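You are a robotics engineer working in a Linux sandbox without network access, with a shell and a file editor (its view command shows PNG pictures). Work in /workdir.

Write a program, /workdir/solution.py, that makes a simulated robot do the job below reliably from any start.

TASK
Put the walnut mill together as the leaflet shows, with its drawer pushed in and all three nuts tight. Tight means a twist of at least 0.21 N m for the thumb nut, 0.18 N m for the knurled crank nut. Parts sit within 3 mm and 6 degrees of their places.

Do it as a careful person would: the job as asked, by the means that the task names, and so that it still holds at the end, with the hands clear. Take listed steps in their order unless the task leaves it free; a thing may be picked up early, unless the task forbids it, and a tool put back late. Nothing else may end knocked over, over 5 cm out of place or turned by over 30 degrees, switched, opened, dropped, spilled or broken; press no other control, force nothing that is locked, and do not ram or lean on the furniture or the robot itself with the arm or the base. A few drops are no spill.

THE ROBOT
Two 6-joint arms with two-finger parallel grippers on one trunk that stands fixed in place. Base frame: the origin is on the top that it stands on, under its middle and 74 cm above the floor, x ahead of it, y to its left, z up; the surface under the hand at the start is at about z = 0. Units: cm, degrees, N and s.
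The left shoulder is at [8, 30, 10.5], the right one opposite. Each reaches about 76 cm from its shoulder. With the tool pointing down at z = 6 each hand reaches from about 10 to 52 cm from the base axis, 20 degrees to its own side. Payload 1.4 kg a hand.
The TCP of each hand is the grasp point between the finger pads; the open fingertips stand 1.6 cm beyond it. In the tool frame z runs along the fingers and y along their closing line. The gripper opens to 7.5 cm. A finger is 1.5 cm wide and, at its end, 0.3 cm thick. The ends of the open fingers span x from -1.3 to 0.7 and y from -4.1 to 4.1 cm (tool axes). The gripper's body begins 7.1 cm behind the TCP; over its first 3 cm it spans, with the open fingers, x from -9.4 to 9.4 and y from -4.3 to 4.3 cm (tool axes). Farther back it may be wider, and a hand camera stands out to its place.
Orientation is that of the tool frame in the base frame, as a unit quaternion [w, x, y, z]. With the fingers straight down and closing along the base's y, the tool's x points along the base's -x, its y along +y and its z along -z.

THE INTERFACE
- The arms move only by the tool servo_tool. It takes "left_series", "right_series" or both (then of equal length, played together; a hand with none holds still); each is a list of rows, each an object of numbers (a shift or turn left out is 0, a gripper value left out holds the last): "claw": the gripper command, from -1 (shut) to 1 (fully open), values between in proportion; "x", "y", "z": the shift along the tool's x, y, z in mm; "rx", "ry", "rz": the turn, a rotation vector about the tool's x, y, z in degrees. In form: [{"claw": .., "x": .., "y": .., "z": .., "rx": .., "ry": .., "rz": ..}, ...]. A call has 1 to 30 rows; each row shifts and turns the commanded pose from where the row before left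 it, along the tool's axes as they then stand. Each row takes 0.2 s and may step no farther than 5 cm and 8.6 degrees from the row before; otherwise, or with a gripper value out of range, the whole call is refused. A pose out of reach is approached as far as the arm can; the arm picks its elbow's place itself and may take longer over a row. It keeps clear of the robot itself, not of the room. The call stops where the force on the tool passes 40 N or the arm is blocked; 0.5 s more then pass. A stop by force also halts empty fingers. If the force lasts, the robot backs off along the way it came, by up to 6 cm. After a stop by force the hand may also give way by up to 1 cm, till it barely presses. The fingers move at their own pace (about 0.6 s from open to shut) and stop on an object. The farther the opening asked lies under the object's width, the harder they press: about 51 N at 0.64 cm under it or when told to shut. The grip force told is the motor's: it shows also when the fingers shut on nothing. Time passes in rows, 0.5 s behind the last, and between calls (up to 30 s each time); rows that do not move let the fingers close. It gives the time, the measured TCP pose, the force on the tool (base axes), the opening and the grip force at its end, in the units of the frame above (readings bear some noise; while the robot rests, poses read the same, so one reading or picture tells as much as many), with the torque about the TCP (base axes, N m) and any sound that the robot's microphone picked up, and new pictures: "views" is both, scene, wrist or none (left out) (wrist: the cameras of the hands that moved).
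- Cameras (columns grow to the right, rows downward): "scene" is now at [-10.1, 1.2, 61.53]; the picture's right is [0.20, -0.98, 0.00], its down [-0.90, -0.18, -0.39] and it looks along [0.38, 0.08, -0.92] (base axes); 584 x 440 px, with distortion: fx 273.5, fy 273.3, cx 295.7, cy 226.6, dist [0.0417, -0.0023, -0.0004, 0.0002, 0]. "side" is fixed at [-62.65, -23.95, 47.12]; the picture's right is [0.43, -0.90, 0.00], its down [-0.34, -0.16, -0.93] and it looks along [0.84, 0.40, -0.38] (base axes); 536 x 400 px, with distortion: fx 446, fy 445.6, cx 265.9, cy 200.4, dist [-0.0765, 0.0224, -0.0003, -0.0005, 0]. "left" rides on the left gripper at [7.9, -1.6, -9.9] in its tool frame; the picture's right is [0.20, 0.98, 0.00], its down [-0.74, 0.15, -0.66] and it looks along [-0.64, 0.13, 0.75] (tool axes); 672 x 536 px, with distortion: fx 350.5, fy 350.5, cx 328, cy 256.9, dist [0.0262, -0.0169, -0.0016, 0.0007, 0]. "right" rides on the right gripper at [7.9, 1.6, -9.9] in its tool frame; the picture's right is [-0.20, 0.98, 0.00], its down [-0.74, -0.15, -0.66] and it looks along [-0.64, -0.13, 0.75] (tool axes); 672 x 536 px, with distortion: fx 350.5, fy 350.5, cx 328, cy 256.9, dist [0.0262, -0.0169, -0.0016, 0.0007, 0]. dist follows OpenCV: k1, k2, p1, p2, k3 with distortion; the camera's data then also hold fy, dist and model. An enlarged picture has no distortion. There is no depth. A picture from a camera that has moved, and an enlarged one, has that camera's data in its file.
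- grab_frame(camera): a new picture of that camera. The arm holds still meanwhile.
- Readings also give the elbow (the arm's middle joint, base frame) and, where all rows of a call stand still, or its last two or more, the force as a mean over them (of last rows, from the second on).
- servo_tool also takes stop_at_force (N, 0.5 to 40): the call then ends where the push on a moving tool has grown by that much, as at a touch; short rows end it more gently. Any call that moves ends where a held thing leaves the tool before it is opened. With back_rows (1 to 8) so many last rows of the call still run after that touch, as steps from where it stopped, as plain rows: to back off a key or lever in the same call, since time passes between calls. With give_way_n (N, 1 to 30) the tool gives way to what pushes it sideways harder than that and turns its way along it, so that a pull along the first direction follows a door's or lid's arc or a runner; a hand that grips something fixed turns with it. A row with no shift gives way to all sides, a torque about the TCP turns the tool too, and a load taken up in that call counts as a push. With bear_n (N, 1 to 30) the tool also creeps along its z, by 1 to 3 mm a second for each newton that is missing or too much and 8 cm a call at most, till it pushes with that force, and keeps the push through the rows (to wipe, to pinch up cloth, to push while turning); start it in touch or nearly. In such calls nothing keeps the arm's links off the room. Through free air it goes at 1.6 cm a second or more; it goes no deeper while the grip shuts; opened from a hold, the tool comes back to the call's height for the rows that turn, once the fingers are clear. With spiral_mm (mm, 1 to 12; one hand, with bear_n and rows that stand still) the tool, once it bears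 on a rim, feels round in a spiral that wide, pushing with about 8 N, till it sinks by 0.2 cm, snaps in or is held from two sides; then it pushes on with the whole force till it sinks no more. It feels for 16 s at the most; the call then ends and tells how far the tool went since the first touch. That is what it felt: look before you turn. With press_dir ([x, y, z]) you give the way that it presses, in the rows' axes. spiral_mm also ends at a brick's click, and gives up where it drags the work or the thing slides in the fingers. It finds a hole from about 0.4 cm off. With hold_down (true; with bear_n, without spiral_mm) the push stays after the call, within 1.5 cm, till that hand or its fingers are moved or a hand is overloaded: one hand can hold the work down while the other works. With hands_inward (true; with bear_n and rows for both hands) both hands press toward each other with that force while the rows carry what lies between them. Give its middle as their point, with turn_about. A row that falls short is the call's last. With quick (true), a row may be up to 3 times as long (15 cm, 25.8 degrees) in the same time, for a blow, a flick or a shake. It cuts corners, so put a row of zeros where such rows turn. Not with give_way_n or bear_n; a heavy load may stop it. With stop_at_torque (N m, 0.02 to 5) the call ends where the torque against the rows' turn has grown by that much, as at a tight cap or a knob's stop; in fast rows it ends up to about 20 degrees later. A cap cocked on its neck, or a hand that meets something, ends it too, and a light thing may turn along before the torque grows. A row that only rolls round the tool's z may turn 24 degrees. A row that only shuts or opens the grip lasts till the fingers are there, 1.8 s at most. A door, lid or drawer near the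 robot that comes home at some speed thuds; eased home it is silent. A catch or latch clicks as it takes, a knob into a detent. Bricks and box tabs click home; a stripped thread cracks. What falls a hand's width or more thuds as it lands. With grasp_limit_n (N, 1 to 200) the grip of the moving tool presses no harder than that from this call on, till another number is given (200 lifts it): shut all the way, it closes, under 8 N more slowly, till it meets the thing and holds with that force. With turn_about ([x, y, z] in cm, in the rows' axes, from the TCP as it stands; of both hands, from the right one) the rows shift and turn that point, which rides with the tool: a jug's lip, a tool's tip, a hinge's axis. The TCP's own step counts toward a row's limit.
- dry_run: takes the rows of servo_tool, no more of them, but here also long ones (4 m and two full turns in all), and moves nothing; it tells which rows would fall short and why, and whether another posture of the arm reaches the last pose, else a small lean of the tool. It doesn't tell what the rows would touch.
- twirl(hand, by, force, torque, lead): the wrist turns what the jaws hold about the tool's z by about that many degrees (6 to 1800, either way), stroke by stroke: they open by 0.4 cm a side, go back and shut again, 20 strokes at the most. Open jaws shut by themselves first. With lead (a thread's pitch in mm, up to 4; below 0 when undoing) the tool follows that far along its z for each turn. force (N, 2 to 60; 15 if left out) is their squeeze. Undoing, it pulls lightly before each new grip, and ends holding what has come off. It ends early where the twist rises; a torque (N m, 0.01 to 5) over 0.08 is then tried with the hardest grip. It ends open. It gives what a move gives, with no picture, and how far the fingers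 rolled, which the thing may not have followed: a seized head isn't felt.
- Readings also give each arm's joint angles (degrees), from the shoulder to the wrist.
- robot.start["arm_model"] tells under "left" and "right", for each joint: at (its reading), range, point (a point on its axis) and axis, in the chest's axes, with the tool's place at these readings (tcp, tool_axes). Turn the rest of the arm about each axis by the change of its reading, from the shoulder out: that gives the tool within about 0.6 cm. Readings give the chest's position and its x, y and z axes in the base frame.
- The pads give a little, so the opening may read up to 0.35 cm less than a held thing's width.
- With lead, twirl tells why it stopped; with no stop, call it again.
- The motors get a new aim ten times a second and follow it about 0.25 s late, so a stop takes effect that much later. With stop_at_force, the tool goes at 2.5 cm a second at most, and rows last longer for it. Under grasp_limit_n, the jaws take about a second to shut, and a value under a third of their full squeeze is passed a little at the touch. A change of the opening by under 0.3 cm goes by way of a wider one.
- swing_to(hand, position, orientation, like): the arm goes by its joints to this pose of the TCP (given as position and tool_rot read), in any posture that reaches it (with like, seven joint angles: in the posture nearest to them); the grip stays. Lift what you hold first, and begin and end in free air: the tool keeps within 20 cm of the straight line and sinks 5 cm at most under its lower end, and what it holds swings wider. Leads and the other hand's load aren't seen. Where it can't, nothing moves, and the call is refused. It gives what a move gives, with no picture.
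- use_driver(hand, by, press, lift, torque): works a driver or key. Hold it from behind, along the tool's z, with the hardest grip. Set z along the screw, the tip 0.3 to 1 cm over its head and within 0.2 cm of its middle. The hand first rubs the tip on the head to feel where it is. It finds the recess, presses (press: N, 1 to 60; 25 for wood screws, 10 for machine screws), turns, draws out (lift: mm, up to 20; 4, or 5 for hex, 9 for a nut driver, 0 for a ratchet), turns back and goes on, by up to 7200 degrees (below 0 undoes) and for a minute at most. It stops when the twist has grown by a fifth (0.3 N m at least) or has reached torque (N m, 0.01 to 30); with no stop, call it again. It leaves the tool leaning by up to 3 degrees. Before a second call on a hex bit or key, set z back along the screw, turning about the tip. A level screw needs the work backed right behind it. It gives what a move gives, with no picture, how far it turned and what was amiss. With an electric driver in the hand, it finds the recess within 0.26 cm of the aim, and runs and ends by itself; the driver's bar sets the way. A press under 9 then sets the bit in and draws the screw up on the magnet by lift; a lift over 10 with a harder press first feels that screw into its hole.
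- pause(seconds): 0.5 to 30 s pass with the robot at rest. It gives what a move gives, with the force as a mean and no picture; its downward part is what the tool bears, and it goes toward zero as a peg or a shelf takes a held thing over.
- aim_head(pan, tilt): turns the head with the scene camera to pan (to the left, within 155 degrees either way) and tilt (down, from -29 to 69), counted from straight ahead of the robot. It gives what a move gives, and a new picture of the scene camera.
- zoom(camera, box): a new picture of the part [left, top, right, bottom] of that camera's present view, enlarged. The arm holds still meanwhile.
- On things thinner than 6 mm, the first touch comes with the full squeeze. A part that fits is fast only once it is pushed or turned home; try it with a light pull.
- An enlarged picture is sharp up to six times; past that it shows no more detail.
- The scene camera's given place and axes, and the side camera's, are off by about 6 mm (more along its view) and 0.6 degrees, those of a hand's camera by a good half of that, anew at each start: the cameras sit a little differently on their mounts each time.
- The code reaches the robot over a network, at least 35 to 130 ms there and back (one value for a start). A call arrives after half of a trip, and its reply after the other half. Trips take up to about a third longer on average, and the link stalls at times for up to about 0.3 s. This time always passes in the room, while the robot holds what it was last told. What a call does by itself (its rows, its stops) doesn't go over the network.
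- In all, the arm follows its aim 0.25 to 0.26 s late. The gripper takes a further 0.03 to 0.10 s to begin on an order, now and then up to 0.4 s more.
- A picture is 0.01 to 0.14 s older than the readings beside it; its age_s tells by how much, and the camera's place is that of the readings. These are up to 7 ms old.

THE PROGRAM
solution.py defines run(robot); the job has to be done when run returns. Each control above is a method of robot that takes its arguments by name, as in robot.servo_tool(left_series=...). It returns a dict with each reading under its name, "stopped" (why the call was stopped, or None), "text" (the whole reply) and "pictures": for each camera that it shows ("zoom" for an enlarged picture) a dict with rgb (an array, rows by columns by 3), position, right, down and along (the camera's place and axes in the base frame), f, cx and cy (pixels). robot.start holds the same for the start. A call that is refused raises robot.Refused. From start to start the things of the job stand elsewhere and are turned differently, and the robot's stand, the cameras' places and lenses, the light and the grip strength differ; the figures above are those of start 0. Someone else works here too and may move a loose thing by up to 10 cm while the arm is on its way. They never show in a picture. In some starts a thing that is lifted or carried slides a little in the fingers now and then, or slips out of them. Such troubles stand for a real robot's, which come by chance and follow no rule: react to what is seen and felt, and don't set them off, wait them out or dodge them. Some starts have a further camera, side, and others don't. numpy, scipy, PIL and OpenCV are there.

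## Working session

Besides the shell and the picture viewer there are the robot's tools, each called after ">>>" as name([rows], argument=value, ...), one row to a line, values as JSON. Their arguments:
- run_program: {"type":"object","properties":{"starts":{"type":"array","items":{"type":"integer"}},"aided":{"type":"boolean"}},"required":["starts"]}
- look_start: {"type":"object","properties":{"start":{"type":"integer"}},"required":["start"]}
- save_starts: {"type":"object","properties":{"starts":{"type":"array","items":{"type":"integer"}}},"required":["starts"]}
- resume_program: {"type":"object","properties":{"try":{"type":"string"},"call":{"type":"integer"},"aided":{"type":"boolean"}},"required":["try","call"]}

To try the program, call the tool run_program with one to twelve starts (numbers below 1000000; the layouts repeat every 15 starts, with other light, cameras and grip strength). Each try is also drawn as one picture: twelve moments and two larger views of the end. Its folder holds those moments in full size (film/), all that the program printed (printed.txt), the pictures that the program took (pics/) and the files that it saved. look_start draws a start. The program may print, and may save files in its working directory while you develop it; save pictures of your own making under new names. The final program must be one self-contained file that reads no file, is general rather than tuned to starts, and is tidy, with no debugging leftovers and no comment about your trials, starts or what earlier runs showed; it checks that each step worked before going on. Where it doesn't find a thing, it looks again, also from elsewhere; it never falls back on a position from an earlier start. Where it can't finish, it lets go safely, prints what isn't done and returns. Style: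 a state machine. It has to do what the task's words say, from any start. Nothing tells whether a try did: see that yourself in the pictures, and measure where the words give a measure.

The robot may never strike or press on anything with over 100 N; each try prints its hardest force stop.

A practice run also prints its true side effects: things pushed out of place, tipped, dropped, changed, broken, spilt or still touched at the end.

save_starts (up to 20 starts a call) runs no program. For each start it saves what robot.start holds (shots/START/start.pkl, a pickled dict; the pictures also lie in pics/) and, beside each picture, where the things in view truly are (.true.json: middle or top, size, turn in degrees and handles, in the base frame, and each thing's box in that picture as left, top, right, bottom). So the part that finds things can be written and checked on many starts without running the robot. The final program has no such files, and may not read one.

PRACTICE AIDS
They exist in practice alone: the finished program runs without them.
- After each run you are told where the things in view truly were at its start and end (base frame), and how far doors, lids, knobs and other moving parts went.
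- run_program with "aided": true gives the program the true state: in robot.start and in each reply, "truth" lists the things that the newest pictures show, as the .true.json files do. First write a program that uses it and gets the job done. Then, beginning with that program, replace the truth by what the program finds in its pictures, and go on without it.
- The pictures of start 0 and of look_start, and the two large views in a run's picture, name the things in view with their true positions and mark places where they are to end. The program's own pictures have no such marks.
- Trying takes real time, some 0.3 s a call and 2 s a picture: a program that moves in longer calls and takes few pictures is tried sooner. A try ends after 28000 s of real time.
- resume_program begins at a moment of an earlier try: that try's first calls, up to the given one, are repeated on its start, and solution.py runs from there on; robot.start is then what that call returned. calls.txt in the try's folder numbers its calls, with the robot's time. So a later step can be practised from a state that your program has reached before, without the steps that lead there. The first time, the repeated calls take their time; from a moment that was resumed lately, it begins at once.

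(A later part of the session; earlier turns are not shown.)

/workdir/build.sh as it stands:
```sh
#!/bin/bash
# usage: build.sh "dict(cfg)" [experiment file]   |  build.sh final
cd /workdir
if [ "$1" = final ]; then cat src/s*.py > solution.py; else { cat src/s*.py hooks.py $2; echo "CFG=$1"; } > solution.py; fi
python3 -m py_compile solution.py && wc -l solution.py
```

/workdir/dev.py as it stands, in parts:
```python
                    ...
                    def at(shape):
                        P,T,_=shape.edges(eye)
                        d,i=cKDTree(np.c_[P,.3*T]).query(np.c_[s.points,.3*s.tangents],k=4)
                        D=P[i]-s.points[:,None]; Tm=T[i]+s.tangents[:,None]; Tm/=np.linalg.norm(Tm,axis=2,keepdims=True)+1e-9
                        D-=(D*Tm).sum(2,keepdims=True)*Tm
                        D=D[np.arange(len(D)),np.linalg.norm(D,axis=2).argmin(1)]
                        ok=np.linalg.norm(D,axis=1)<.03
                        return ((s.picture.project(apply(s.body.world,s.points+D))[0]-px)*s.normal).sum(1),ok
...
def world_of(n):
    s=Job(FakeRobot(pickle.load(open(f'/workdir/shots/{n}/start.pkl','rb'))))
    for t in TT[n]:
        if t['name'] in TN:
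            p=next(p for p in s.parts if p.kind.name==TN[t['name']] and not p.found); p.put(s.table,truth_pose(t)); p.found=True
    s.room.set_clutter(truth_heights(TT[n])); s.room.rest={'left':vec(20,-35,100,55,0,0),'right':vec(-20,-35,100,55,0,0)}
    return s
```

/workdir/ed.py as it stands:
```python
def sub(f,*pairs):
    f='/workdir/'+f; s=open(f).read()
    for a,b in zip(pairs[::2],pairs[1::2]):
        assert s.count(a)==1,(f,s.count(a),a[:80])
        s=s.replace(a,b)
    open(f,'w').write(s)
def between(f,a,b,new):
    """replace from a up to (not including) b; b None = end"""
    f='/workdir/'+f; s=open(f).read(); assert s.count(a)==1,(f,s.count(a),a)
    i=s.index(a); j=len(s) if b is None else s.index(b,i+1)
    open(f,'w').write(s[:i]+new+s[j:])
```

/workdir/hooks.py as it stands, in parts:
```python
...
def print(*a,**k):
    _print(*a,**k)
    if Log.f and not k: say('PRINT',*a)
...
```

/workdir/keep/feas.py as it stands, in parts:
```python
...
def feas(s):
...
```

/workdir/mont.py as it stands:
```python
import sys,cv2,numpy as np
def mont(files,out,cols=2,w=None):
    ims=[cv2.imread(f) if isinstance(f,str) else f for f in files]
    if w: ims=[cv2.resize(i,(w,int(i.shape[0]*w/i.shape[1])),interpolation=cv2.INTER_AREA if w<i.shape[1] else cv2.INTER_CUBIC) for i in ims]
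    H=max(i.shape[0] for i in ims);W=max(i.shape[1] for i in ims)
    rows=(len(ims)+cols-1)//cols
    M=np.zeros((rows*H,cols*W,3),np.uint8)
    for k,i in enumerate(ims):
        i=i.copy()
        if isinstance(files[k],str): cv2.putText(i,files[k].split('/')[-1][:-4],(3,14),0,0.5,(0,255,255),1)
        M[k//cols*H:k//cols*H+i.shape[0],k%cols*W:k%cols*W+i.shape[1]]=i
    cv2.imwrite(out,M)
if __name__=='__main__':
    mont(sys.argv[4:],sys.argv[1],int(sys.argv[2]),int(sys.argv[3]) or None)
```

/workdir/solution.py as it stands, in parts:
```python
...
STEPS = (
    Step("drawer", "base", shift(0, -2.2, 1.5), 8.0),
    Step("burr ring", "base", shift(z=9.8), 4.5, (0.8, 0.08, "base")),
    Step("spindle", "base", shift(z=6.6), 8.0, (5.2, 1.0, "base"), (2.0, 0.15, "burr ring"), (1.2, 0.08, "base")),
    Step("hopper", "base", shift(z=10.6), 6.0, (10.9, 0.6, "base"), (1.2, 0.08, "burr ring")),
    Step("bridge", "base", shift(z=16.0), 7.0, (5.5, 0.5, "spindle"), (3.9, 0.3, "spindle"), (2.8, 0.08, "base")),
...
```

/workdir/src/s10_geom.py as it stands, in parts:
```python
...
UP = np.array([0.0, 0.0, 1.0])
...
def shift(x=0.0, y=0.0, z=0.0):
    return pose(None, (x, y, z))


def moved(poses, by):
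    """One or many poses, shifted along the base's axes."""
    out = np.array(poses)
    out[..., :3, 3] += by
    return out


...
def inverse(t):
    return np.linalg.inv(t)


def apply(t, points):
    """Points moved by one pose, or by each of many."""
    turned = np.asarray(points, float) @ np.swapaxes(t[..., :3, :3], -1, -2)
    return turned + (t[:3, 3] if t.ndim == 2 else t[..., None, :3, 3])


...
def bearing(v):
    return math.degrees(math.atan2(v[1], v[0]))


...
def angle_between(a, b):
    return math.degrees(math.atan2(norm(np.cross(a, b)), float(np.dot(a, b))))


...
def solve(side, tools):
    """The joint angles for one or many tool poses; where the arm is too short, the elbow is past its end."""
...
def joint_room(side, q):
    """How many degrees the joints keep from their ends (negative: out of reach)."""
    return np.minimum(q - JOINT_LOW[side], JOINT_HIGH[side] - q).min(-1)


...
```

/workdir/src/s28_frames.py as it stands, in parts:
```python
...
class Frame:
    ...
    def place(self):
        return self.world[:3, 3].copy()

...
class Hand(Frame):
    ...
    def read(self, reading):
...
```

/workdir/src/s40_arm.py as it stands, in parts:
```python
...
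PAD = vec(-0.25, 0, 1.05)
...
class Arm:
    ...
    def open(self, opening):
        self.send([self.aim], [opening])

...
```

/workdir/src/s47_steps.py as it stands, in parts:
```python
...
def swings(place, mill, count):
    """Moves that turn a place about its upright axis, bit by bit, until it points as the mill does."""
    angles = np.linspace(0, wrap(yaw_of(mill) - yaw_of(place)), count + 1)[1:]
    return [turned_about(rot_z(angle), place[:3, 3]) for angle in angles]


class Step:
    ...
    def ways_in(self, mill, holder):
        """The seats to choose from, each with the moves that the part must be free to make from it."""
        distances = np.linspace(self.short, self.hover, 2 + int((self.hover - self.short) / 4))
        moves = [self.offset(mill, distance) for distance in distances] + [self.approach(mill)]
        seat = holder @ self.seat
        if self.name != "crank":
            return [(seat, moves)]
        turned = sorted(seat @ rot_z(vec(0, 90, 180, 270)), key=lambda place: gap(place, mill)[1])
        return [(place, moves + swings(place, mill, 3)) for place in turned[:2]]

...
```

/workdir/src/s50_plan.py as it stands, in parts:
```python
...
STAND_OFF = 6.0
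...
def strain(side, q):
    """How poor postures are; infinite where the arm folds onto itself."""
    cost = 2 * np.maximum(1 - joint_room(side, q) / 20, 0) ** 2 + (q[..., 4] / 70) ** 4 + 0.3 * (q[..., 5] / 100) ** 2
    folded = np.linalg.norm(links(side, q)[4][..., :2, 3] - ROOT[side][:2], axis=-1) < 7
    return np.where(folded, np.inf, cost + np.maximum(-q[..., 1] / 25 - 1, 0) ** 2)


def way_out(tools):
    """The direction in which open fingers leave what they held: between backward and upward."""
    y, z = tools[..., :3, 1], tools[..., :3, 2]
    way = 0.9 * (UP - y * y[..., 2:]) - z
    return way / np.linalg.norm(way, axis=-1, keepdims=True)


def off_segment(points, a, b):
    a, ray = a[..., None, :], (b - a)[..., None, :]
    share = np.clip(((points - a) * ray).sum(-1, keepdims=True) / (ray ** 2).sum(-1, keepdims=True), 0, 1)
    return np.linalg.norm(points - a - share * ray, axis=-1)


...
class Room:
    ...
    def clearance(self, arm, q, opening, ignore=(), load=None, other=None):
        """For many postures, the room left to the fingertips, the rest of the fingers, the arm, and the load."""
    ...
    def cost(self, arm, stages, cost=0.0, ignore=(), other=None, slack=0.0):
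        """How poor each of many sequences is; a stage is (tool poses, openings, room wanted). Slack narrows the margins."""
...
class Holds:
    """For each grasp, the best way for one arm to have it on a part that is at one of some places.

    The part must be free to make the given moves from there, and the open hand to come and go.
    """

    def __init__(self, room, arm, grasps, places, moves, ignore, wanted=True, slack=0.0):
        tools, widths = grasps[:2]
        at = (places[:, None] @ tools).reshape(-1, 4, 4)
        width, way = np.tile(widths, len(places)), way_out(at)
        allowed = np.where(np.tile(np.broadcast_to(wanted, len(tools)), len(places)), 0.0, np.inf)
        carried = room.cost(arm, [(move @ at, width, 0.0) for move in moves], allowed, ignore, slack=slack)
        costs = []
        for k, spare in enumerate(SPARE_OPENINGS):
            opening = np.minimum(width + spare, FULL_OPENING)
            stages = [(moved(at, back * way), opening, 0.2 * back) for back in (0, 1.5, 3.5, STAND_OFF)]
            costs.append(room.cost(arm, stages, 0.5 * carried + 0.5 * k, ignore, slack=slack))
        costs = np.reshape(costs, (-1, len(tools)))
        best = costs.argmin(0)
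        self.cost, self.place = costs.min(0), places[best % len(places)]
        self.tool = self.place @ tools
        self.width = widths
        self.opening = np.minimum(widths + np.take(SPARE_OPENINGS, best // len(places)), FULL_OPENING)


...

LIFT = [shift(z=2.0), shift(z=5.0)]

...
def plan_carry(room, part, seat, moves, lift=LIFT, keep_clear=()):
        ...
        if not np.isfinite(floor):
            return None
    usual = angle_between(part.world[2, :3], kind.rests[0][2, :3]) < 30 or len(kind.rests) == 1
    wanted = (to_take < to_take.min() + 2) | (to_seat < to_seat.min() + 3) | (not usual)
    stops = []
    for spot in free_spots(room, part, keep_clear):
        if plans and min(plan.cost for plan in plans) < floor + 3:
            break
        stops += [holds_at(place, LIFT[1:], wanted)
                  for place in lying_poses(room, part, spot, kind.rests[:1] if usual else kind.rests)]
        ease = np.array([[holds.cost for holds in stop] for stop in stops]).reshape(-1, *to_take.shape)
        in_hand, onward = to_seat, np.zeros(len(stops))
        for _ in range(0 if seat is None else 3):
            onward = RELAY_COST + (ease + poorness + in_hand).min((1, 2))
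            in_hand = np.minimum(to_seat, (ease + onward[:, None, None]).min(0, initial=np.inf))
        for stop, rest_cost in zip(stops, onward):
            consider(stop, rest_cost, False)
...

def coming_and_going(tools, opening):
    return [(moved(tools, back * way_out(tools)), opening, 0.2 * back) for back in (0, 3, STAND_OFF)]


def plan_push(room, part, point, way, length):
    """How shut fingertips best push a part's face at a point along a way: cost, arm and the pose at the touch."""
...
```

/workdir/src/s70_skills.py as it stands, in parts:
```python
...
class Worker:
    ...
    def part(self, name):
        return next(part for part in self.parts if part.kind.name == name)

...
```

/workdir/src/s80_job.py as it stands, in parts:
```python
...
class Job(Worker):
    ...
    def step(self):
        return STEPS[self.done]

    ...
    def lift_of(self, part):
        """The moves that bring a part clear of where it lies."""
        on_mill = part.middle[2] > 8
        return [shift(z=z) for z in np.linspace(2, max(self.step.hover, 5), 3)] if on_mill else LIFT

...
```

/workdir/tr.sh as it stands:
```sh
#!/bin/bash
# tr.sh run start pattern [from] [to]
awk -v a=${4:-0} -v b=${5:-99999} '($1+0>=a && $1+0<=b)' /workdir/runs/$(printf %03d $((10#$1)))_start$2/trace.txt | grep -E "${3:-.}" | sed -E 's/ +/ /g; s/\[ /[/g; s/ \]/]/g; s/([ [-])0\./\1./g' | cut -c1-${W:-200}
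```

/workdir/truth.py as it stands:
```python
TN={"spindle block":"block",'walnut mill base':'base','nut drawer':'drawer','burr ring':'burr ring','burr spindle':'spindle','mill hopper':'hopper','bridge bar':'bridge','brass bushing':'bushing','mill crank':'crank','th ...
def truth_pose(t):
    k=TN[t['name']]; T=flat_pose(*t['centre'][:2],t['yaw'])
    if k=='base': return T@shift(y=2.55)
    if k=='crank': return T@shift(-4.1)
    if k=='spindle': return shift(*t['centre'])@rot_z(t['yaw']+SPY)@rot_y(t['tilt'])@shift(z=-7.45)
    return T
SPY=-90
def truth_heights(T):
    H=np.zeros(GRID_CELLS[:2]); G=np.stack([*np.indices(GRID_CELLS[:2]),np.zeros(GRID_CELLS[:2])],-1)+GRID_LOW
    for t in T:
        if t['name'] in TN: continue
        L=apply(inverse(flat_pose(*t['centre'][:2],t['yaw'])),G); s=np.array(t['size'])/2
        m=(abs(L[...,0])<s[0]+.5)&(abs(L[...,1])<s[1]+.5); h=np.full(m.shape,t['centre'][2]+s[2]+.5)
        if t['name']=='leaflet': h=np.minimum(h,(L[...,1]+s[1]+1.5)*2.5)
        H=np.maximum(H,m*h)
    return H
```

```bash
cd /workdir; cat >> dev.py <<'E'
def why(s,p,place,moves,top=6):
    tools,widths,poor=p.kind.grasps; at=((place@p.kind.turns)[:,None]@tools).reshape(-1,4,4); w=np.tile(widths,len(p.kind.turns))
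    for a in s.arms.values():
        st=[(m@at,w,0) for m in moves]+[(moved(at,b*way_out(at)),np.minimum(w+1.4,7.5),.2*b) for b in (0,1.5,3.5,6)]
        Q=[solve(a.side,t) for t,_,_ in st]; J=np.array([joint_room(a.side,q) for q in Q]); ok=np.flatnonzero(J.min(0)>-5)
        if not len(ok): print(a.side,'out of reach',J.min(0).max()); continue
        C=np.array([s.room.clearance(a,q[ok],o[ok],[p])-wn for q,(t,o,wn) in zip(Q,st)]); S=np.array([strain(a.side,q[ok]) for q in Q]).max(0)
        sc=np.minimum(C.min((0,2)),(J.min(0)[ok]-5)/10)
        for k in np.argsort(-sc)[:top]:
            t=at[ok[k]]; print(a.side,'pad',apply(inverse(place)@t,PAD).round(1),'lean %.0f az %.0f'%(angle_between(t[:3,2],-UP),bearing(t[:3,1])-90),'q',Q[0][ok[k]].round(),'jr %.0f@%d'%(J[:,ok[k]].min(),J[:,ok[k]].argmin()),'strain %.1f'%S[k],'clear',C[:,k,:3].min(0),C[:,k,:3].argmin(0))
E
python3 - <<'E'
exec(open('/workdir/dev.py').read())
for n in (7,0,6,3):
    s=world_of(n); print(n); p=s.part('drawer'); seat,moves=STEPS[0].ways_in(s.mill.world,s.mill.world)[0]; why(s,p,seat,moves,4)
E
```

```text
7
left pad [-0.  -6.2  2.4] lean 5 az 60 q [-12.  40.  67.  72.  -5. -72.] jr 5@7 strain 1.3 clear [-0.36 -0.26  0.13] [7 4 6]
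left pad [-0.  -6.2  2.4] lean 0 az 60 q [-10.  42.  64.  74.  -0. -70.] jr 1@3 strain 1.9 clear [-0.07  0.21 -0.09] [7 5 6]
left pad [-0.  -6.2  2.4] lean 10 az 60 q [-14.  38.  70.  70. -10. -74.] jr 5@7 strain 1.3 clear [-0.64 -0.76  0.5 ] [7 4 7]
left pad [-0.  -6.2  2.4] lean 5 az 60 q [ -8.  44.  61.  77.   5. -68.] jr -5@3 strain 3.1 clear [0.18 0.55 0.15] [7 6 6]
right pad [-4.2 -0.8  2.8] lean 20 az 60 q [ 44.  70.  14.  77.  -5. -15.] jr -2@0 strain 2.5 clear [-2.61 -2.69 -2.55] [6 1 7]
right pad [ 4.2 -0.8  2.8] lean 15 az 60 q [52. 70. 14. 81. -2. -7.] jr -2@0 strain 2.5 clear [-2.63 -2.81 -2.23] [6 1 6]
right pad [ 4.2 -0.8  2.8] lean 20 az 60 q [52. 70. 14. 77. -3. -7.] jr -2@0 strain 2.5 clear [-2.67 -2.84 -2.39] [6 1 2]
right pad [ 4.2 -0.8  2.8] lean 25 az 60 q [52. 69. 14. 72. -3. -7.] jr -2@0 strain 2.5 clear [-2.6  -2.45 -2.89] [6 7 6]
0
left pad [-1.5 -4.   3.3] lean 30 az 49 q [ -52.  -11.  130.   68.  -29. -103.] jr 7@3 strain 1.3 clear [-2.16 -2.19 -1.6 ] [6 5 4]
left pad [ 1.5 -4.   3.3] lean 30 az -131 q [-31. -12. 130.  67.  29. 102.] jr 7@3 strain 1.2 clear [-2.16 -2.19 -1.53] [6 5 4]
left pad [ 1.5 -4.   3.3] lean 35 az -131 q [-27.  -9. 130.  69.  34. 107.] jr 4@3 strain 1.8 clear [-2.19 -2.2  -2.14] [6 5 4]
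left pad [-1.5 -4.   3.3] lean 35 az 49 q [ -56.   -9.  129.   70.  -34. -108.] jr 2@3 strain 2.1 clear [-2.19 -2.2  -2.16] [6 5 4]
right pad [-0.  -6.2  2.4] lean 15 az -221 q [ 74.  57.  36.  81. -14. -64.] jr -4@7 strain 3.0 clear [-0.93 -1.12 -0.49] [7 5 2]
right pad [-0.  -6.2  2.4] lean 20 az -221 q [ 72.  53.  44.  75. -18. -65.] jr -2@2 strain 2.6 clear [-1.22 -1.13 -0.91] [7 4 4]
right pad [-0.  -6.2  2.4] lean 25 az -221 q [ 71.  49.  51.  70. -23. -66.] jr -2@3 strain 2.6 clear [-1.41 -1.56 -1.91] [7 4 0]
right pad [-1.5 -4.   3.3] lean 30 az 49 q [74. 35. 76. 42. 12. 22.] jr 33@3 strain 0.0 clear [-2.16 -2.19 -1.49] [6 5 7]
6
left pad [-1.5 -4.   3.3] lean 10 az 82 q [ -21.  -22.  136.   69.  -10. -104.] jr 4@3 strain 1.9 clear [-2.14 -2.22 -1.84] [6 4 2]
left pad [ 1.5 -4.   3.3] lean 10 az -98 q [-37. -20. 134.  61.   9.  61.] jr 16@7 strain 0.3 clear [-2.14 -2.22 -0.99] [6 4 6]
left pad [ 1.5 -4.   3.3] lean 15 az -98 q [-32. -22. 136.  60.  14.  65.] jr 17@7 strain 0.4 clear [-2.16 -2.23 -1.03] [6 5 2]
left pad [-1.5 -4.   3.3] lean 15 az 82 q [ -27.  -20.  134.   70.  -14. -109.] jr -2@3 strain 3.0 clear [-2.16 -2.23 -1.49] [6 5 2]
right pad [-1.5 -4.   3.3] lean 30 az 82 q [73. 46. 57. 47. -5. -8.] jr 24@7 strain 0.0 clear [-2.16 -2.19 -1.49] [6 5 7]
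right pad [-1.5 -4.   3.3] lean 35 az 82 q [73. 40. 69. 36. -5. -8.] jr 39@7 strain 0.0 clear [-2.19 -2.2  -1.51] [6 5 7]
right pad [ 1.5 -4.   3.3] lean 35 az 82 q [72. 33. 81. 31. -6. -8.] jr 44@7 strain 0.0 clear [-2.19 -2.2  -1.16] [6 5 7]
right pad [ 1.5 -4.   3.3] lean 30 az 82 q [72. 38. 71. 41. -5. -8.] jr 33@7 strain 0.0 clear [-2.16 -2.22 -1.17] [6 4 7]
3
left pad [-0.  -6.2  2.4] lean 5 az 38 q [-22.  39.  69.  70.  -4. -60.] jr 4@3 strain 1.3 clear [-0.36 -0.26  0.13] [7 4 6]
left pad [-0.  -6.2  2.4] lean 10 az 38 q [-24.  36.  73.  67.  -9. -62.] jr 10@3 strain 0.6 clear [-0.64 -0.76  0.5 ] [7 4 7]
left pad [-0.  -6.2  2.4] lean 0 az 38 q [-21.  42.  64.  74.  -0. -59.] jr -4@3 strain 2.9 clear [-0.07  0.21 -0.09] [7 5 6]
left pad [ 0.  -6.2  2.4] lean 15 az 38 q [-26.  33.  77.  63. -13. -63.] jr 13@7 strain 0.4 clear [-0.93 -1.12 -0.08] [7 5 4]
right pad [ 0.  -6.2  2.4] lean 15 az 38 q [47. 70. 14. 81.  2.  9.] jr -2@0 strain 2.5 clear [-0.93 -1.12 -1.1 ] [7 5 2]
right pad [-0.  -6.2  2.4] lean 20 az 38 q [48. 70. 14. 77.  3.  9.] jr -2@0 strain 2.5 clear [-1.22 -1.13 -2.26] [7 4 2]
right pad [-4.2 -0.8  2.8] lean 10 az 38 q [43. 68. 14. 88.  1.  5.] jr -2@0 strain 2.5 clear [-2.65 -2.43 -2.29] [6 5 7]
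right pad [ 4.2 -0.8  2.8] lean 10 az 38 q [52. 69. 14. 88.  2. 14.] jr -2@0 strain 2.5 clear [-2.65 -2.43 -2.29] [6 5 7]
```

```bash
cd /workdir; python3 - <<'E'
from ed import *
sub('src/s50_plan.py','''    The part must be free to make the given moves from there, and the open hand to come and go.''','''    The part must be free to make the given moves from there, and the open hand to come and go at the first of them.''',
'''        width, way = np.tile(widths, len(places)), way_out(at)
''','''        width = np.tile(widths, len(places))
''','for move in moves], allowed','for move in moves[1:]], allowed',
'''            stages = [(moved(at, back * way), opening, 0.2 * back) for back in (0, 1.5, 3.5, STAND_OFF)]
            costs.append(room.cost(arm, stages, 0.5''','''            costs.append(room.cost(arm, coming_and_going(moves[0] @ at, opening), 0.5''',
'LIFT = [shift(z=2.0), shift(z=5.0)]','LIFT = [shift(z=z) for z in (0.0, 2.0, 5.0)]','LIFT[1:], wanted','LIFT[::2], wanted',
'''def coming_and_going(tools, opening):
    return [(moved(tools, back * way_out(tools)), opening, 0.2 * back) for back in (0, 3, STAND_OFF)]


''','','''def off_segment''','''def coming_and_going(tools, opening):
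    return [(moved(tools, back * way_out(tools)), opening, 0.2 * back) for back in (0, 1.5, 3.5, STAND_OFF)]


def off_segment''')
sub('src/s47_steps.py','moves + swings(place, mill, 3)','swings(place, mill, 3)[::-1] + moves')
sub('src/s80_job.py','np.linspace(2, max(self.step.hover, 5), 3)','np.linspace(0, max(self.step.hover, 5), 4)')
sub('dev.py','(moved(at,b*way_out(at)),','(moved(moves[0]@at,b*way_out(moves[0]@at)),')
E
cat > f.sh <<'E'
export OMP_NUM_THREADS=1 OPENBLAS_NUM_THREADS=1; python3 keep/feas.py 0 1 2 3 4 5 6 7 > /tmp/a 2>&1 & python3 keep/feas.py 8 9 10 11 12 13 14 > /tmp/b 2>&1; wait; cat /tmp/a /tmp/b
E
bash f.sh
```

```text
0 31s drawer:L5@5/r4 burr ri:L6@40 spindle:R12>R5@80 hopper:L2@50 bridge:R9>R2@35 bushing:R10>L2@35 thumb n:R1@35/r5@36x105 thumb n:R4@40/l7@24x105 crank:R6@45 crank n:L1@35/l7@36x90
1 26s drawer:L3@10/linf burr ri:L7@40 spindle:R5@70 hopper:L3@45 bridge:L11>R3@40 bushing:R2@40 thumb n:R4@45/l6@30x90 thumb n:R2@35/r6@42x105 crank:L12>L5@45 crank n:R2@40/r11@54x75
2 24s drawer:R7@25/r2 burr ri:L4@15 spindle:NONE(pick) hopper:R2@50 bridge:R9>L2@30 bushing:R2@35 thumb n:R1@35/r6@30x105 thumb n:R2@35/l5@30x105 crank:R4@45 crank n:L2@40/l7@42x112
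3 19s drawer:L8>L2@15/l1 burr ri:L4@15 spindle:L5@70 hopper:L3@50 bridge:L6@30 bushing:L1@35 thumb n:R2@40/l5@36x120 thumb n:R1@35/r7@36x82 crank:L9@45 crank n:L1@35/r8@42x82
4 20s drawer:L13>L8@25/linf burr ri:R7@40 spindle:R3@80 hopper:L5@50 bridge:L13>R4@45 bushing:R2@45 thumb n:R1@35/r6@42x105 thumb n:R5@45/l9@36x75 crank:R8@45 crank n:L4@40/l8@36x75
5 21s drawer:L2@15/l1 burr ri:L11>L4@15 spindle:R2@85 hopper:L2@50 bridge:NONE(pick) bushing:L1@35 thumb n:R2@40/l6@30x105 thumb n:L3@30/l6@24x120 crank:R9>L3@40 crank n:L2@40/l20@36x30
6 48s drawer:L5@0/r2 burr ri:L13>L6@40 spindle:L15>R5@85 hopper:L3@55 bridge:NONE(seat) bushing:L2@35 thumb n:R2@40/l6@24x120 thumb n:L1@35/l6@24x120 crank:R12>L4@40 crank n:L4@35/l7@36x90
7 19s drawer:L1@15/l1 burr ri:L6@20 spindle:L5@75 hopper:L3@55 bridge:R9>L2@35 bushing:L1@35 thumb n:L1@35/l5@36x120 thumb n:L2@35/l9@36x75 crank:L3@40 crank n:R2@40/r10@42x68
8 38s drawer:L13@10/linf burr ri:L5@15 spindle:L10>R4@70 hopper:L4@50 bridge:R3@35 bushing:L2@35 thumb n:R3@40/r5@36x105 thumb n:R3@40/l9@36x75 crank:L9>R3@40 crank n:R2@40/l8@36x75
9 32s drawer:(burr ri)L0>(bushing)L1>L12>R6@40/linf burr ri:R8@40 spindle:L5@55 hopper:L3@50 bridge:R11>R4@35 bushing:R1@40 thumb n:L2@40/l6@24x120 thumb n:R1@35/r5@36x105 crank:L4@40 crank n:R1@40/r9@48x98
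10 28s drawer:L10>L4@5/linf burr ri:L7@40 spindle:L5@60 hopper:L3@40 bridge:NONE(seat) bushing:L2@40 thumb n:L2@35/l6@24x120 thumb n:L1@35/l7@30x90 crank:L4@45 crank n:L1@40/r16@60x45
11 33s drawer:R15@10/r3 burr ri:R6@40 spindle:R10@75 hopper:L2@50 bridge:R9@35 bushing:L1@35 thumb n:L2@35/r6@30x98 thumb n:L1@35/l5@36x105 crank:R9>L2@40 crank n:L1@40/l12@60x75
12 41s drawer:L7@5/linf burr ri:L7@40 spindle:L10>L3@65 hopper:L2@45 bridge:(crank)L2>R12>R3@35 bushing:L2@35 thumb n:R1@35/r5@36x105 thumb n:L2@40/l6@24x120 crank:L10>L4@45 crank n:L2@40/l8@36x82
13 21s drawer:R3@10/r1 burr ri:R8@20 spindle:L4@80 hopper:R2@55 bridge:R5@45 bushing:R1@40 thumb n:NONE(pick)/l12@36x45 thumb n:(crank n)L4>R4@45/r5@42x112 crank:NONE(pick) crank n:R1@40/l10@42x90
14 24s drawer:L2@5/r1 burr ri:L6@15 spindle:L8>R1@85 hopper:L7>R2@55 bridge:NONE(seat) bushing:L5@40 thumb n:L4@35/l9@30x68 thumb n:R2@40/r7@42x82 crank:R6@50 crank n:R2@45/NONE
```

```bash
cd /workdir; ./build.sh "dict(truth=1,until='s.setbacks>=3')"; df -h /workdir | tail -1; du -sh runs
```

```text
2248 solution.py
/dev/vda        252G  2.7G   79G   4% /
1.3G	runs
```

>>> run_program(starts=[7,3,11,0], aided=true)

```text
start 7: the program ran to its end; ended at 933 s after 670 calls; force stops 0; side effects: none; picture: runs/017_start7/film.png
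truly, at the start (base frame, cm): walnut mill base middle [41.8, 8.0, 9.4], turned 150.0 degrees; nut drawer middle [43.7, 35.6, 2.3], turned -153.0 degrees; burr ring middle [26.3, 25.6, 1.0], turned 71.0 degrees; burr spindle middle [24.8, 14.9, 1.2], turned 127.0 degrees; mill hopper middle [64.3, 29.5, 2.7], turned 124.0 degrees; bridge bar middle [36.6, -27.3, 0.5], turned 169.0 degrees; brass bushing middle [37.0, 25.5, 1.1], turned -28.0 degrees; mill crank middle [13.8, -5.0, 2.2], turned 54.0 degrees; thumb nut middle [16.3, 5.8, 0.7], turned 120.0 degrees; thumb nut middle [6.6, -14.4, 0.7], turned 100.0 degrees; knurled crank nut middle [17.2, 22.9, 0.7], turned -54.0 degrees; bag of walnuts middle [20.5, -38.9, 9.5], turned -147.0 degrees; spindle block middle [30.1, -6.0, 1.5], turned -135.0 degrees; leaflet middle [60.4, -5.5, 13.3], turned -138.0 degrees; tea tin middle [2.5, -59.8, 5.8], turned -124.0 degrees
truly, at the end (base frame, cm): walnut mill base middle [41.8, 8.0, 9.4], turned 150.0 degrees; nut drawer middle [41.6, 7.9, 3.9], turned 150.0 degrees; burr ring middle [40.5, 5.9, 10.8], turned -30.0 degrees; burr spindle middle [40.5, 5.9, 14.1], turned 73.0 degrees; mill hopper middle [40.4, 5.9, 13.3], turned 134.0 degrees; bridge bar middle [40.5, 5.9, 16.5], turned -30.0 degrees; brass bushing middle [40.4, 5.9, 17.2], turned -69.0 degrees; mill crank middle [13.8, -5.0, 2.2], turned 54.0 degrees; thumb nut middle [36.0, 8.5, 17.7], turned 58.0 degrees; thumb nut middle [6.6, -14.4, 0.7], turned 100.0 degrees; knurled crank nut middle [17.2, 22.9, 0.7], turned -54.0 degrees; spindle block middle [30.1, -6.0, 1.5], turned -135.0 degrees; bag of walnuts middle [20.5, -38.9, 9.5], turned -147.0 degrees; tea tin middle [2.5, -59.8, 5.8],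 turned -124.0 degrees; pistachio baklava middle [-23.7, -44.3, 1.7], turned -105.0 degrees; walnut baklava middle [-18.9, -49.1, 1.7], turned -105.0 degrees
fetch: the fingers met something beside the thumb nut
fetch: the fingers met something beside the thumb nut
fetch: the fingers met something beside the thumb nut
until 7 1590

start 3: the program ran to its end; ended at 465 s after 405 calls; force stops 0; side effects: none; picture: runs/017_start3/film.png
truly, at the start (base frame, cm): walnut mill base middle [34.8, 4.0, 9.4], turned 128.0 degrees; nut drawer middle [52.6, 46.2, 2.3], turned -70.0 degrees; burr ring middle [44.8, 30.8, 1.0], turned 67.0 degrees; burr spindle middle [22.1, 20.7, 1.2], turned 120.0 degrees; mill hopper middle [66.4, 17.9, 2.7], turned -32.0 degrees; bridge bar middle [12.7, -13.4, 0.5], turned -14.0 degrees; brass bushing middle [65.0, 40.0, 1.1], turned 149.0 degrees; mill crank middle [-6.1, -9.6, 2.2], turned -27.0 degrees; thumb nut middle [28.9, -25.7, 0.7], turned -150.0 degrees; thumb nut middle [13.9, 9.9, 0.7], turned 34.0 degrees; knurled crank nut middle [44.4, 17.9, 0.7], turned -1.0 degrees; spindle block middle [26.5, -9.5, 1.5], turned -135.0 degrees; bag of walnuts middle [17.0, -42.4, 9.5], turned -147.0 degrees; leaflet middle [53.8, -10.3, 13.3], turned -131.0 degrees; cinnamon tin middle [82.7, 23.3, 6.4], turned -124.0 degrees
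truly, at the end (base frame, cm): walnut mill base middle [34.8, 4.0, 9.4], turned 128.0 degrees; nut drawer middle [34.6, 3.8, 3.9], turned 128.0 degrees; burr ring middle [32.8, 2.4, 10.8], turned -52.0 degrees; burr spindle middle [32.8, 2.4, 14.1], turned 28.0 degrees; mill hopper middle [32.8, 2.4, 13.3], turned 1.0 degrees; bridge bar middle [32.9, 2.4, 17.1], turned -52.0 degrees; brass bushing middle [65.0, 40.0, 1.1], turned 149.0 degrees; mill crank middle [-6.1, -9.6, 2.2], turned -27.0 degrees; thumb nut middle [28.9, -25.7, 0.7], turned -150.0 degrees; thumb nut middle [13.9, 9.9, 0.7], turned 34.0 degrees; knurled crank nut middle [44.4, 17.9, 0.7], turned -1.0 degrees; spindle block middle [26.5, -9.5, 1.5], turned -135.0 degrees; leaflet middle [53.8, -10.3, 13.3], turned -131.0 degrees; bag of walnuts middle [17.0, -42.4, 9.5], turned -147.0 degrees
fetch: the left arm was stopped on its way
insert: the bridge does not sit right
insert: the bridge does not sit right
insert: the bridge does not sit right
until 4 795

start 11: the program ran to its end; ended at 475 s after 358 calls; force stops 0; side effects: none; picture: runs/017_start11/film.png
truly, at the start (base frame, cm): walnut mill base middle [18.8, -11.2, 9.4], turned -86.0 degrees; nut drawer middle [17.6, 11.4, 2.3], turned 85.0 degrees; burr ring middle [43.6, 6.5, 1.0], turned 74.0 degrees; burr spindle middle [19.9, -28.7, 1.2], turned 51.0 degrees; mill hopper middle [34.1, 20.0, 2.7], turned -101.0 degrees; bridge bar middle [44.3, -38.4, 0.5], turned 96.0 degrees; brass bushing middle [32.4, 37.6, 1.1], turned -22.0 degrees; mill crank middle [30.2, -33.0, 2.2], turned -80.0 degrees; thumb nut middle [40.5, -3.3, 0.7], turned -21.0 degrees; thumb nut middle [42.6, -14.0,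 0.7], turned -55.0 degrees; knurled crank nut middle [36.6, -15.9, 0.7], turned 4.0 degrees; spindle block middle [40.5, -23.0, 1.5], turned -90.0 degrees; cinnamon tin middle [57.0, 40.0, 6.4], turned -79.0 degrees; bag of walnuts middle [57.0, -53.0, 9.5], turned -102.0 degrees; leaflet middle [61.8, -5.3, 13.3], turned -87.0 degrees
truly, at the end (base frame, cm): walnut mill base middle [18.8, -11.2, 9.4], turned -86.0 degrees; nut drawer middle [19.1, -11.1, 3.9], turned -86.0 degrees; burr ring middle [21.3, -11.0, 10.8], turned 94.0 degrees; burr spindle middle [21.3, -11.0, 14.1], turned 97.0 degrees; mill hopper middle [21.4, -11.1, 13.3], turned -144.0 degrees; bridge bar middle [21.3, -11.1, 16.5], turned -86.0 degrees; brass bushing middle [33.2, 38.0, 1.3], turned -86.0 degrees; mill crank middle [30.2, -33.0, 2.2], turned -80.0 degrees; thumb nut middle [40.5, -3.3, 0.7], turned -21.0 degrees; thumb nut middle [42.6, -14.0, 0.7], turned -55.0 degrees; knurled crank nut middle [36.6, -15.9, 0.7], turned 4.0 degrees; cinnamon tin middle [57.0, 40.0, 6.4], turned -79.0 degrees; spindle block middle [40.5, -23.0, 1.5], turned -90.0 degrees; bag of walnuts middle [57.0, -53.0, 9.5], turned -102.0 degrees
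insert: the bridge does not sit right
fetch: the bushing is not in the hand
fetch: the bushing is not where it was
fetch: the bushing is not where it was
until 5 782

start 0: the program ran to its end; ended at 672 s after 541 calls; force stops 0; side effects: mill bridge is still touched; picture: runs/017_start0/film.png
truly, at the start (base frame, cm): walnut mill base middle [28.7, 10.0, 9.4], turned -131.0 degrees; nut drawer middle [49.1, 19.0, 2.3], turned -114.0 degrees; burr ring middle [41.8, 46.5, 1.0], turned 126.0 degrees; burr spindle middle [-7.0, -9.9, 1.2], turned 51.0 degrees; mill hopper middle [45.5, 36.1, 2.7], turned -45.0 degrees; bridge bar middle [15.1, -19.8, 0.5], turned -7.0 degrees; brass bushing middle [41.6, 0.4, 1.1], turned -69.0 degrees; mill crank middle [5.5, -5.6, 2.2], turned -136.0 degrees; thumb nut middle [16.4, 20.4, 0.7], turned 61.0 degrees; thumb nut middle [33.5, -5.9, 0.7], turned -134.0 degrees; knurled crank nut middle [30.6, 34.2, 0.7], turned 67.0 degrees; bag of walnuts middle [17.0, -42.4, 9.5], turned -147.0 degrees; spindle block middle [26.5, -9.5, 1.5], turned -135.0 degrees; leaflet middle [59.3, -2.9, 13.3], turned -138.0 degrees; cinnamon tin middle [82.7, 23.3, 6.4], turned -124.0 degrees
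truly, at the end (base frame, cm): walnut mill base middle [28.7, 10.0, 9.4], turned -131.0 degrees; nut drawer middle [28.8, 9.7, 3.9], turned -131.0 degrees; burr ring middle [30.5, 8.3, 10.8], turned 49.0 degrees; burr spindle middle [30.9, 8.4, 14.1], turned 125.0 degrees; mill hopper middle [30.6, 8.2, 13.3], turned -62.0 degrees; bridge bar middle [28.8, -31.3, 7.2], turned -30.0 degrees; brass bushing middle [41.6, 0.4, 1.1], turned -69.0 degrees; mill crank middle [5.5, -5.6, 2.2], turned -136.0 degrees; thumb nut middle [16.4, 20.4, 0.7], turned 61.0 degrees; thumb nut middle [33.5, -5.9, 0.7], turned -134.0 degrees; knurled crank nut middle [30.6, 34.2, 0.7], turned 67.0 degrees; bag of walnuts middle [17.0, -42.5, 9.5], turned -148.0 degrees; spindle block middle [26.5, -9.5, 1.5], turned -135.0 degrees; leaflet middle [59.3, -2.9, 13.3], turned -138.0 degrees; tea tin middle [-1.1, -63.3, 5.8], turned -124.0 degrees
insert: the bridge does not go on
set_down: the right arm was stopped on its way
set_down: the right arm was stopped on its way
until 4 1112
```

```bash
cd /workdir; for s in 7 3 11 0; do echo == $s; W=150 ./tr.sh 17 $s 'STATE (fetch|screw|slide|recover|unload|adv)|PRINT|!!' | sed 's/STATE //' | grep -v advance; done
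```

```text
== 7
13 fetch drawer t=18 cpu=2 drawer left cost 1.4 final True w 1.15 pad [1.5 -4.03 3.3] q [14. 16. 105. 45. -3. -13.] -> [-26. 26. 88. 52. 1. 4.]
53 slide drawer t=89 cpu=9 
71 fetch burr ring t=121 cpu=12 burr ring left cost 6.2 final True w 5.2 pad [-. . 1.8] q [-18. -11. 136. 55. -20. -89.] -> [-35. 23. 76. 61. -2
122 fetch spindle t=216 cpu=24 spindle left cost 5.8 final True w 1.2 pad [-. . 10.2] q [-15. 15. 118. 58. 13. -53.] -> [-38. -14. 143. -29. -8.
292 fetch hopper t=544 cpu=40 hopper left cost 2.8 final True w .3 pad [-3.18 2.67 4.95] q [-4. 36. 85. 9. 1. 1.] -> [-50. 12. 93. 38. -36. -37.
345 fetch bridge t=657 cpu=48 bridge right cost 8.8 final False w 3.0 pad [-. . .95] q [6. 3. 126. 32. 6. 17.] -> [67. 39. 77. 46. -8. -22.]
372 fetch bridge t=731 cpu=52 bridge left cost 2.2 final True w 3.0 pad [. . .95] q [-27. -15. 145. 33. 31. 58.] -> [-36. 9. 87. 49. -3. -5.]
422 fetch bushing t=851 cpu=64 bushing left cost .7 final True w 2.6 pad [. -. 1.98] q [-11. -8. 140. 14. -7. -11.] -> [-34. 10. 84. 52. 4. 5.]
485 fetch thumb nut t=977 cpu=81 thumb nut left cost .8 final True w 2.96 pad [-. -. 1.1] q [-76. -17. 147. 20. -20. -31.] -> [-35. -2. 96. 51. 
528 screw thumb nut t=1054 cpu=88 
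613 !! stopped in row 7 (left hand): the torque grew by the amount asked; the commanded pose is now the measured one
631 fetch thumb nut t=1505 cpu=95 thumb nut left cost 2.2 final True w 2.96 pad [. -. 1.1] q [-81. 36. 83. 53. 34. 77.] -> [-33. 23. 67. 56. 4. 
640 !! left hand out of reach, approached as far as the arm can: row 2 (row 2: the arm would meet the robot's body; short by .9 cm and .0 degrees)
640 PRINT fetch: the fingers met something beside the thumb nut
640 recover thumb nut t=1523 cpu=96 
646 fetch thumb nut t=1537 cpu=98 thumb nut left cost 2.2 final True w 2.96 pad [. . 1.1] q [-81. 36. 83. 54. 34. 77.] -> [-34. 23. 67. 56. 4. 5
655 !! left hand out of reach, approached as far as the arm can: row 1 (row 1: the arm would meet the robot's body; short by .4 cm and .0 degrees)
655 PRINT fetch: the fingers met something beside the thumb nut
655 recover thumb nut t=1557 cpu=99 
660 fetch thumb nut t=1571 cpu=101 thumb nut left cost 2.2 final True w 2.96 pad [. . 1.1] q [-81. 36. 83. 54. 34. 77.] -> [-34. 23. 67. 56. 4. 
670 !! left hand out of reach, approached as far as the arm can: row 1 (row 1: the arm would meet the robot's body; short by .4 cm and .0 degrees)
670 PRINT fetch: the fingers met something beside the thumb nut
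670 recover thumb nut t=1590 cpu=102 
670 PRINT until 7 1590
== 3
13 fetch drawer t=18 cpu=2 drawer left cost 7.5 final False w .35 pad [4.22 -.8 2.8] q [13. 31. 88. 31. -3. -6.] -> [-72. -9. 135. 33. 22. 44.]
41 fetch drawer t=72 cpu=6 drawer left cost 1.7 final True w 1.15 pad [1.5 -4.03 3.3] q [-72. -1. 124. 46. -10. -41.] -> [-36. 20. 95. 50. 4. 15
83 slide drawer t=149 cpu=12 
98 fetch burr ring t=181 cpu=16 burr ring left cost 4.5 final True w 5.2 pad [-. . 1.8] q [1. 26. 94. 54. -14. -66.] -> [-46. 20. 81. 65. 2. 6.]
141 fetch spindle t=255 cpu=27 spindle left cost 5.4 final True w 1.2 pad [. . 10.2] q [-7. 10. 124. 60. 10. -35.] -> [-41. -24. 149. -25. 10. 2
194 fetch hopper t=366 cpu=38 hopper left cost 2.8 final True w .3 pad [-1.42 -3.9 4.95] q [-8. 51. 55. 39. 29. 34.] -> [-60. 1. 103. 38. -26. -
197 PRINT fetch: the left arm was stopped on its way
197 recover hopper t=377 cpu=38 
199 fetch hopper t=382 cpu=39 hopper left cost 2.8 final True w .3 pad [-1.42 -3.9 4.95] q [-8. 50. 56. 38. 29. 34.] -> [-60. 1. 103. 38. -26. -
249 fetch bridge t=478 cpu=46 bridge left cost 6.0 final True w 3.0 pad [2.5 -. .95] q [-85. 35. 84. 50. -28. -68.] -> [-45. 11. 82. 56. 3. 5.]
302 PRINT insert: the bridge does not sit right
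302 recover bridge t=583 cpu=54 
305 fetch bridge t=592 cpu=54 bridge left cost 1.3 final True w 3.0 pad [-. -. .95] q [-45. 1. 94. 50. 3. 6.] -> [-45. 1. 96. 48. 4. 6.]
352 PRINT insert: the bridge does not sit right
352 recover bridge t=691 cpu=62 
355 fetch bridge t=700 cpu=63 bridge left cost 1.3 final True w 3.0 pad [. . .95] q [-44. 2. 93. 50. 6. 6.] -> [-45. 1. 96. 48. 4. 6.]
405 PRINT insert: the bridge does not sit right
405 recover bridge t=795 cpu=71 
405 PRINT until 4 795
== 11
13 fetch drawer t=17 cpu=2 drawer right cost 14.9 final True w 1.8 pad [-. -6.2 2.4] q [66. 41. 68. 67. 9. 70.] -> [72. -15. 134. 65. -9. -112.]
47 slide drawer t=96 cpu=7 
64 fetch burr ring t=136 cpu=11 burr ring right cost 6.4 final True w .75 pad [1.92 1.11 1.8] q [51. 39. 81. 27. 23. 30.] -> [66. -32. 133. 43. 
113 fetch spindle t=237 cpu=32 spindle right cost 12.0 final True w 1.2 pad [-. . 9.] q [-15. 3. 132. 60. -7. 25.] -> [90. -56. 159. 10. 64. 21.
180 fetch hopper t=385 cpu=45 hopper left cost 2.4 final True w .3 pad [4.09 .72 4.95] q [-39. -17. 146. 7. -28. -26.] -> [-82. 9. 97. 30. -27. 
221 fetch bridge t=472 cpu=51 bridge right cost 9.3 final True w 3.0 pad [-2.5 . .95] q [-7. 26. 99. 46. 34. 75.] -> [43. -18. 111. 64. -27. -46
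273 PRINT insert: the bridge does not sit right
273 recover bridge t=595 cpu=59 
276 fetch bridge t=608 cpu=59 bridge left cost 1.5 final True w 3.0 pad [-. . .95] q [-67. 14. 80. 53. 11. 16.] -> [-67. 14. 81. 52. 11. 16.]
323 fetch bushing t=711 cpu=69 bushing left cost .9 final True w 2.6 pad [-. -. 1.98] q [7. -14. 143. 23. -22. -36.] -> [-68. 13. 79. 52. 4. 6.]
338 !! stopped in row 6 (left hand): the held thing left the tool; the commanded pose is now the measured one
340 PRINT fetch: the bushing is not in the hand
340 recover bushing t=742 cpu=70 
340 unload bushing t=742 cpu=70 
346 recover bushing t=751 cpu=71 
348 fetch bushing t=758 cpu=74 bushing left cost .9 final True w 2.6 pad [-. -. 1.98] q [8. -13. 142. 21. -19. -30.] -> [-68. 13. 80. 52. 4. 6.]
352 PRINT fetch: the bushing is not where it was
352 recover bushing t=767 cpu=74 
354 fetch bushing t=774 cpu=77 bushing left cost .9 final True w 2.6 pad [-. -. 1.98] q [8. -13. 142. 21. -19. -30.] -> [-68. 13. 80. 52. 4. 6.]
358 PRINT fetch: the bushing is not where it was
358 recover bushing t=782 cpu=77 
358 PRINT until 5 782
== 0
13 fetch drawer t=17 cpu=2 drawer left cost 4.9 final True w 1.15 pad [-1.5 -4.03 3.3] q [-8. 33. 79. 66. -5. -73.] -> [-33. 1. 118. 60. -5. -81
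49 slide drawer t=99 cpu=11 
71 fetch burr ring t=142 cpu=16 burr ring left cost 6.2 final True w .75 pad [-1.92 1.11 1.8] q [26. 6. 128. 7. 13. 16.] -> [-36. -15. 123. 37. 
156 fetch spindle t=295 cpu=36 spindle right cost 12.0 final False w 1.2 pad [-. . 9.] q [131. 6. 124. 52. 10. -8.] -> [-2. 11. 117. 53. -3. 58.
185 fetch spindle t=404 cpu=54 spindle right cost 5.4 final True w 1.2 pad [-. . 10.2] q [28. 3. 131. 46. 16. -88.] -> [62. -6. 136. -31. 13. 2.
269 fetch hopper t=554 cpu=64 hopper left cost 2.1 final True w .3 pad [-2.67 3.18 4.95] q [22. 5. 128. 1. 22. 20.] -> [-41. -26. 128. 30. -15. 
329 fetch bridge t=678 cpu=72 bridge right cost 9.6 final False w 3.0 pad [2.5 -. .95] q [28. -10. 140. 55. -3. 34.] -> [-. 19. 108. 57. -2. 30.
348 !! the right forearm leant on something, up to 7 N
351 !! the right forearm leant on something, up to 12 N
352 !! the right forearm leant on something, up to 11 N
353 !! the right forearm leant on something, up to 4 N
354 !! the right forearm leant on something, up to 10 N
355 !! the right forearm leant on something, up to 7 N
358 fetch bridge t=734 cpu=75 bridge right cost 2.7 final True w 3.0 pad [. -. .95] q [21. -13. 144. 25. 26. 45.] -> [59. 17. 77. 51. 6. 8.]
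359 !! the right forearm leant on something, up to 6 N
526 PRINT insert: the bridge does not go on
526 recover bridge t=1063 cpu=87 
526 unload bridge t=1063 cpu=87 
536 PRINT set_down: the right arm was stopped on its way
536 recover bridge t=1102 cpu=89 
536 unload bridge t=1102 cpu=89 
541 PRINT set_down: the right arm was stopped on its way
541 recover bridge t=1112 cpu=89 
541 PRINT until 4 1112
```

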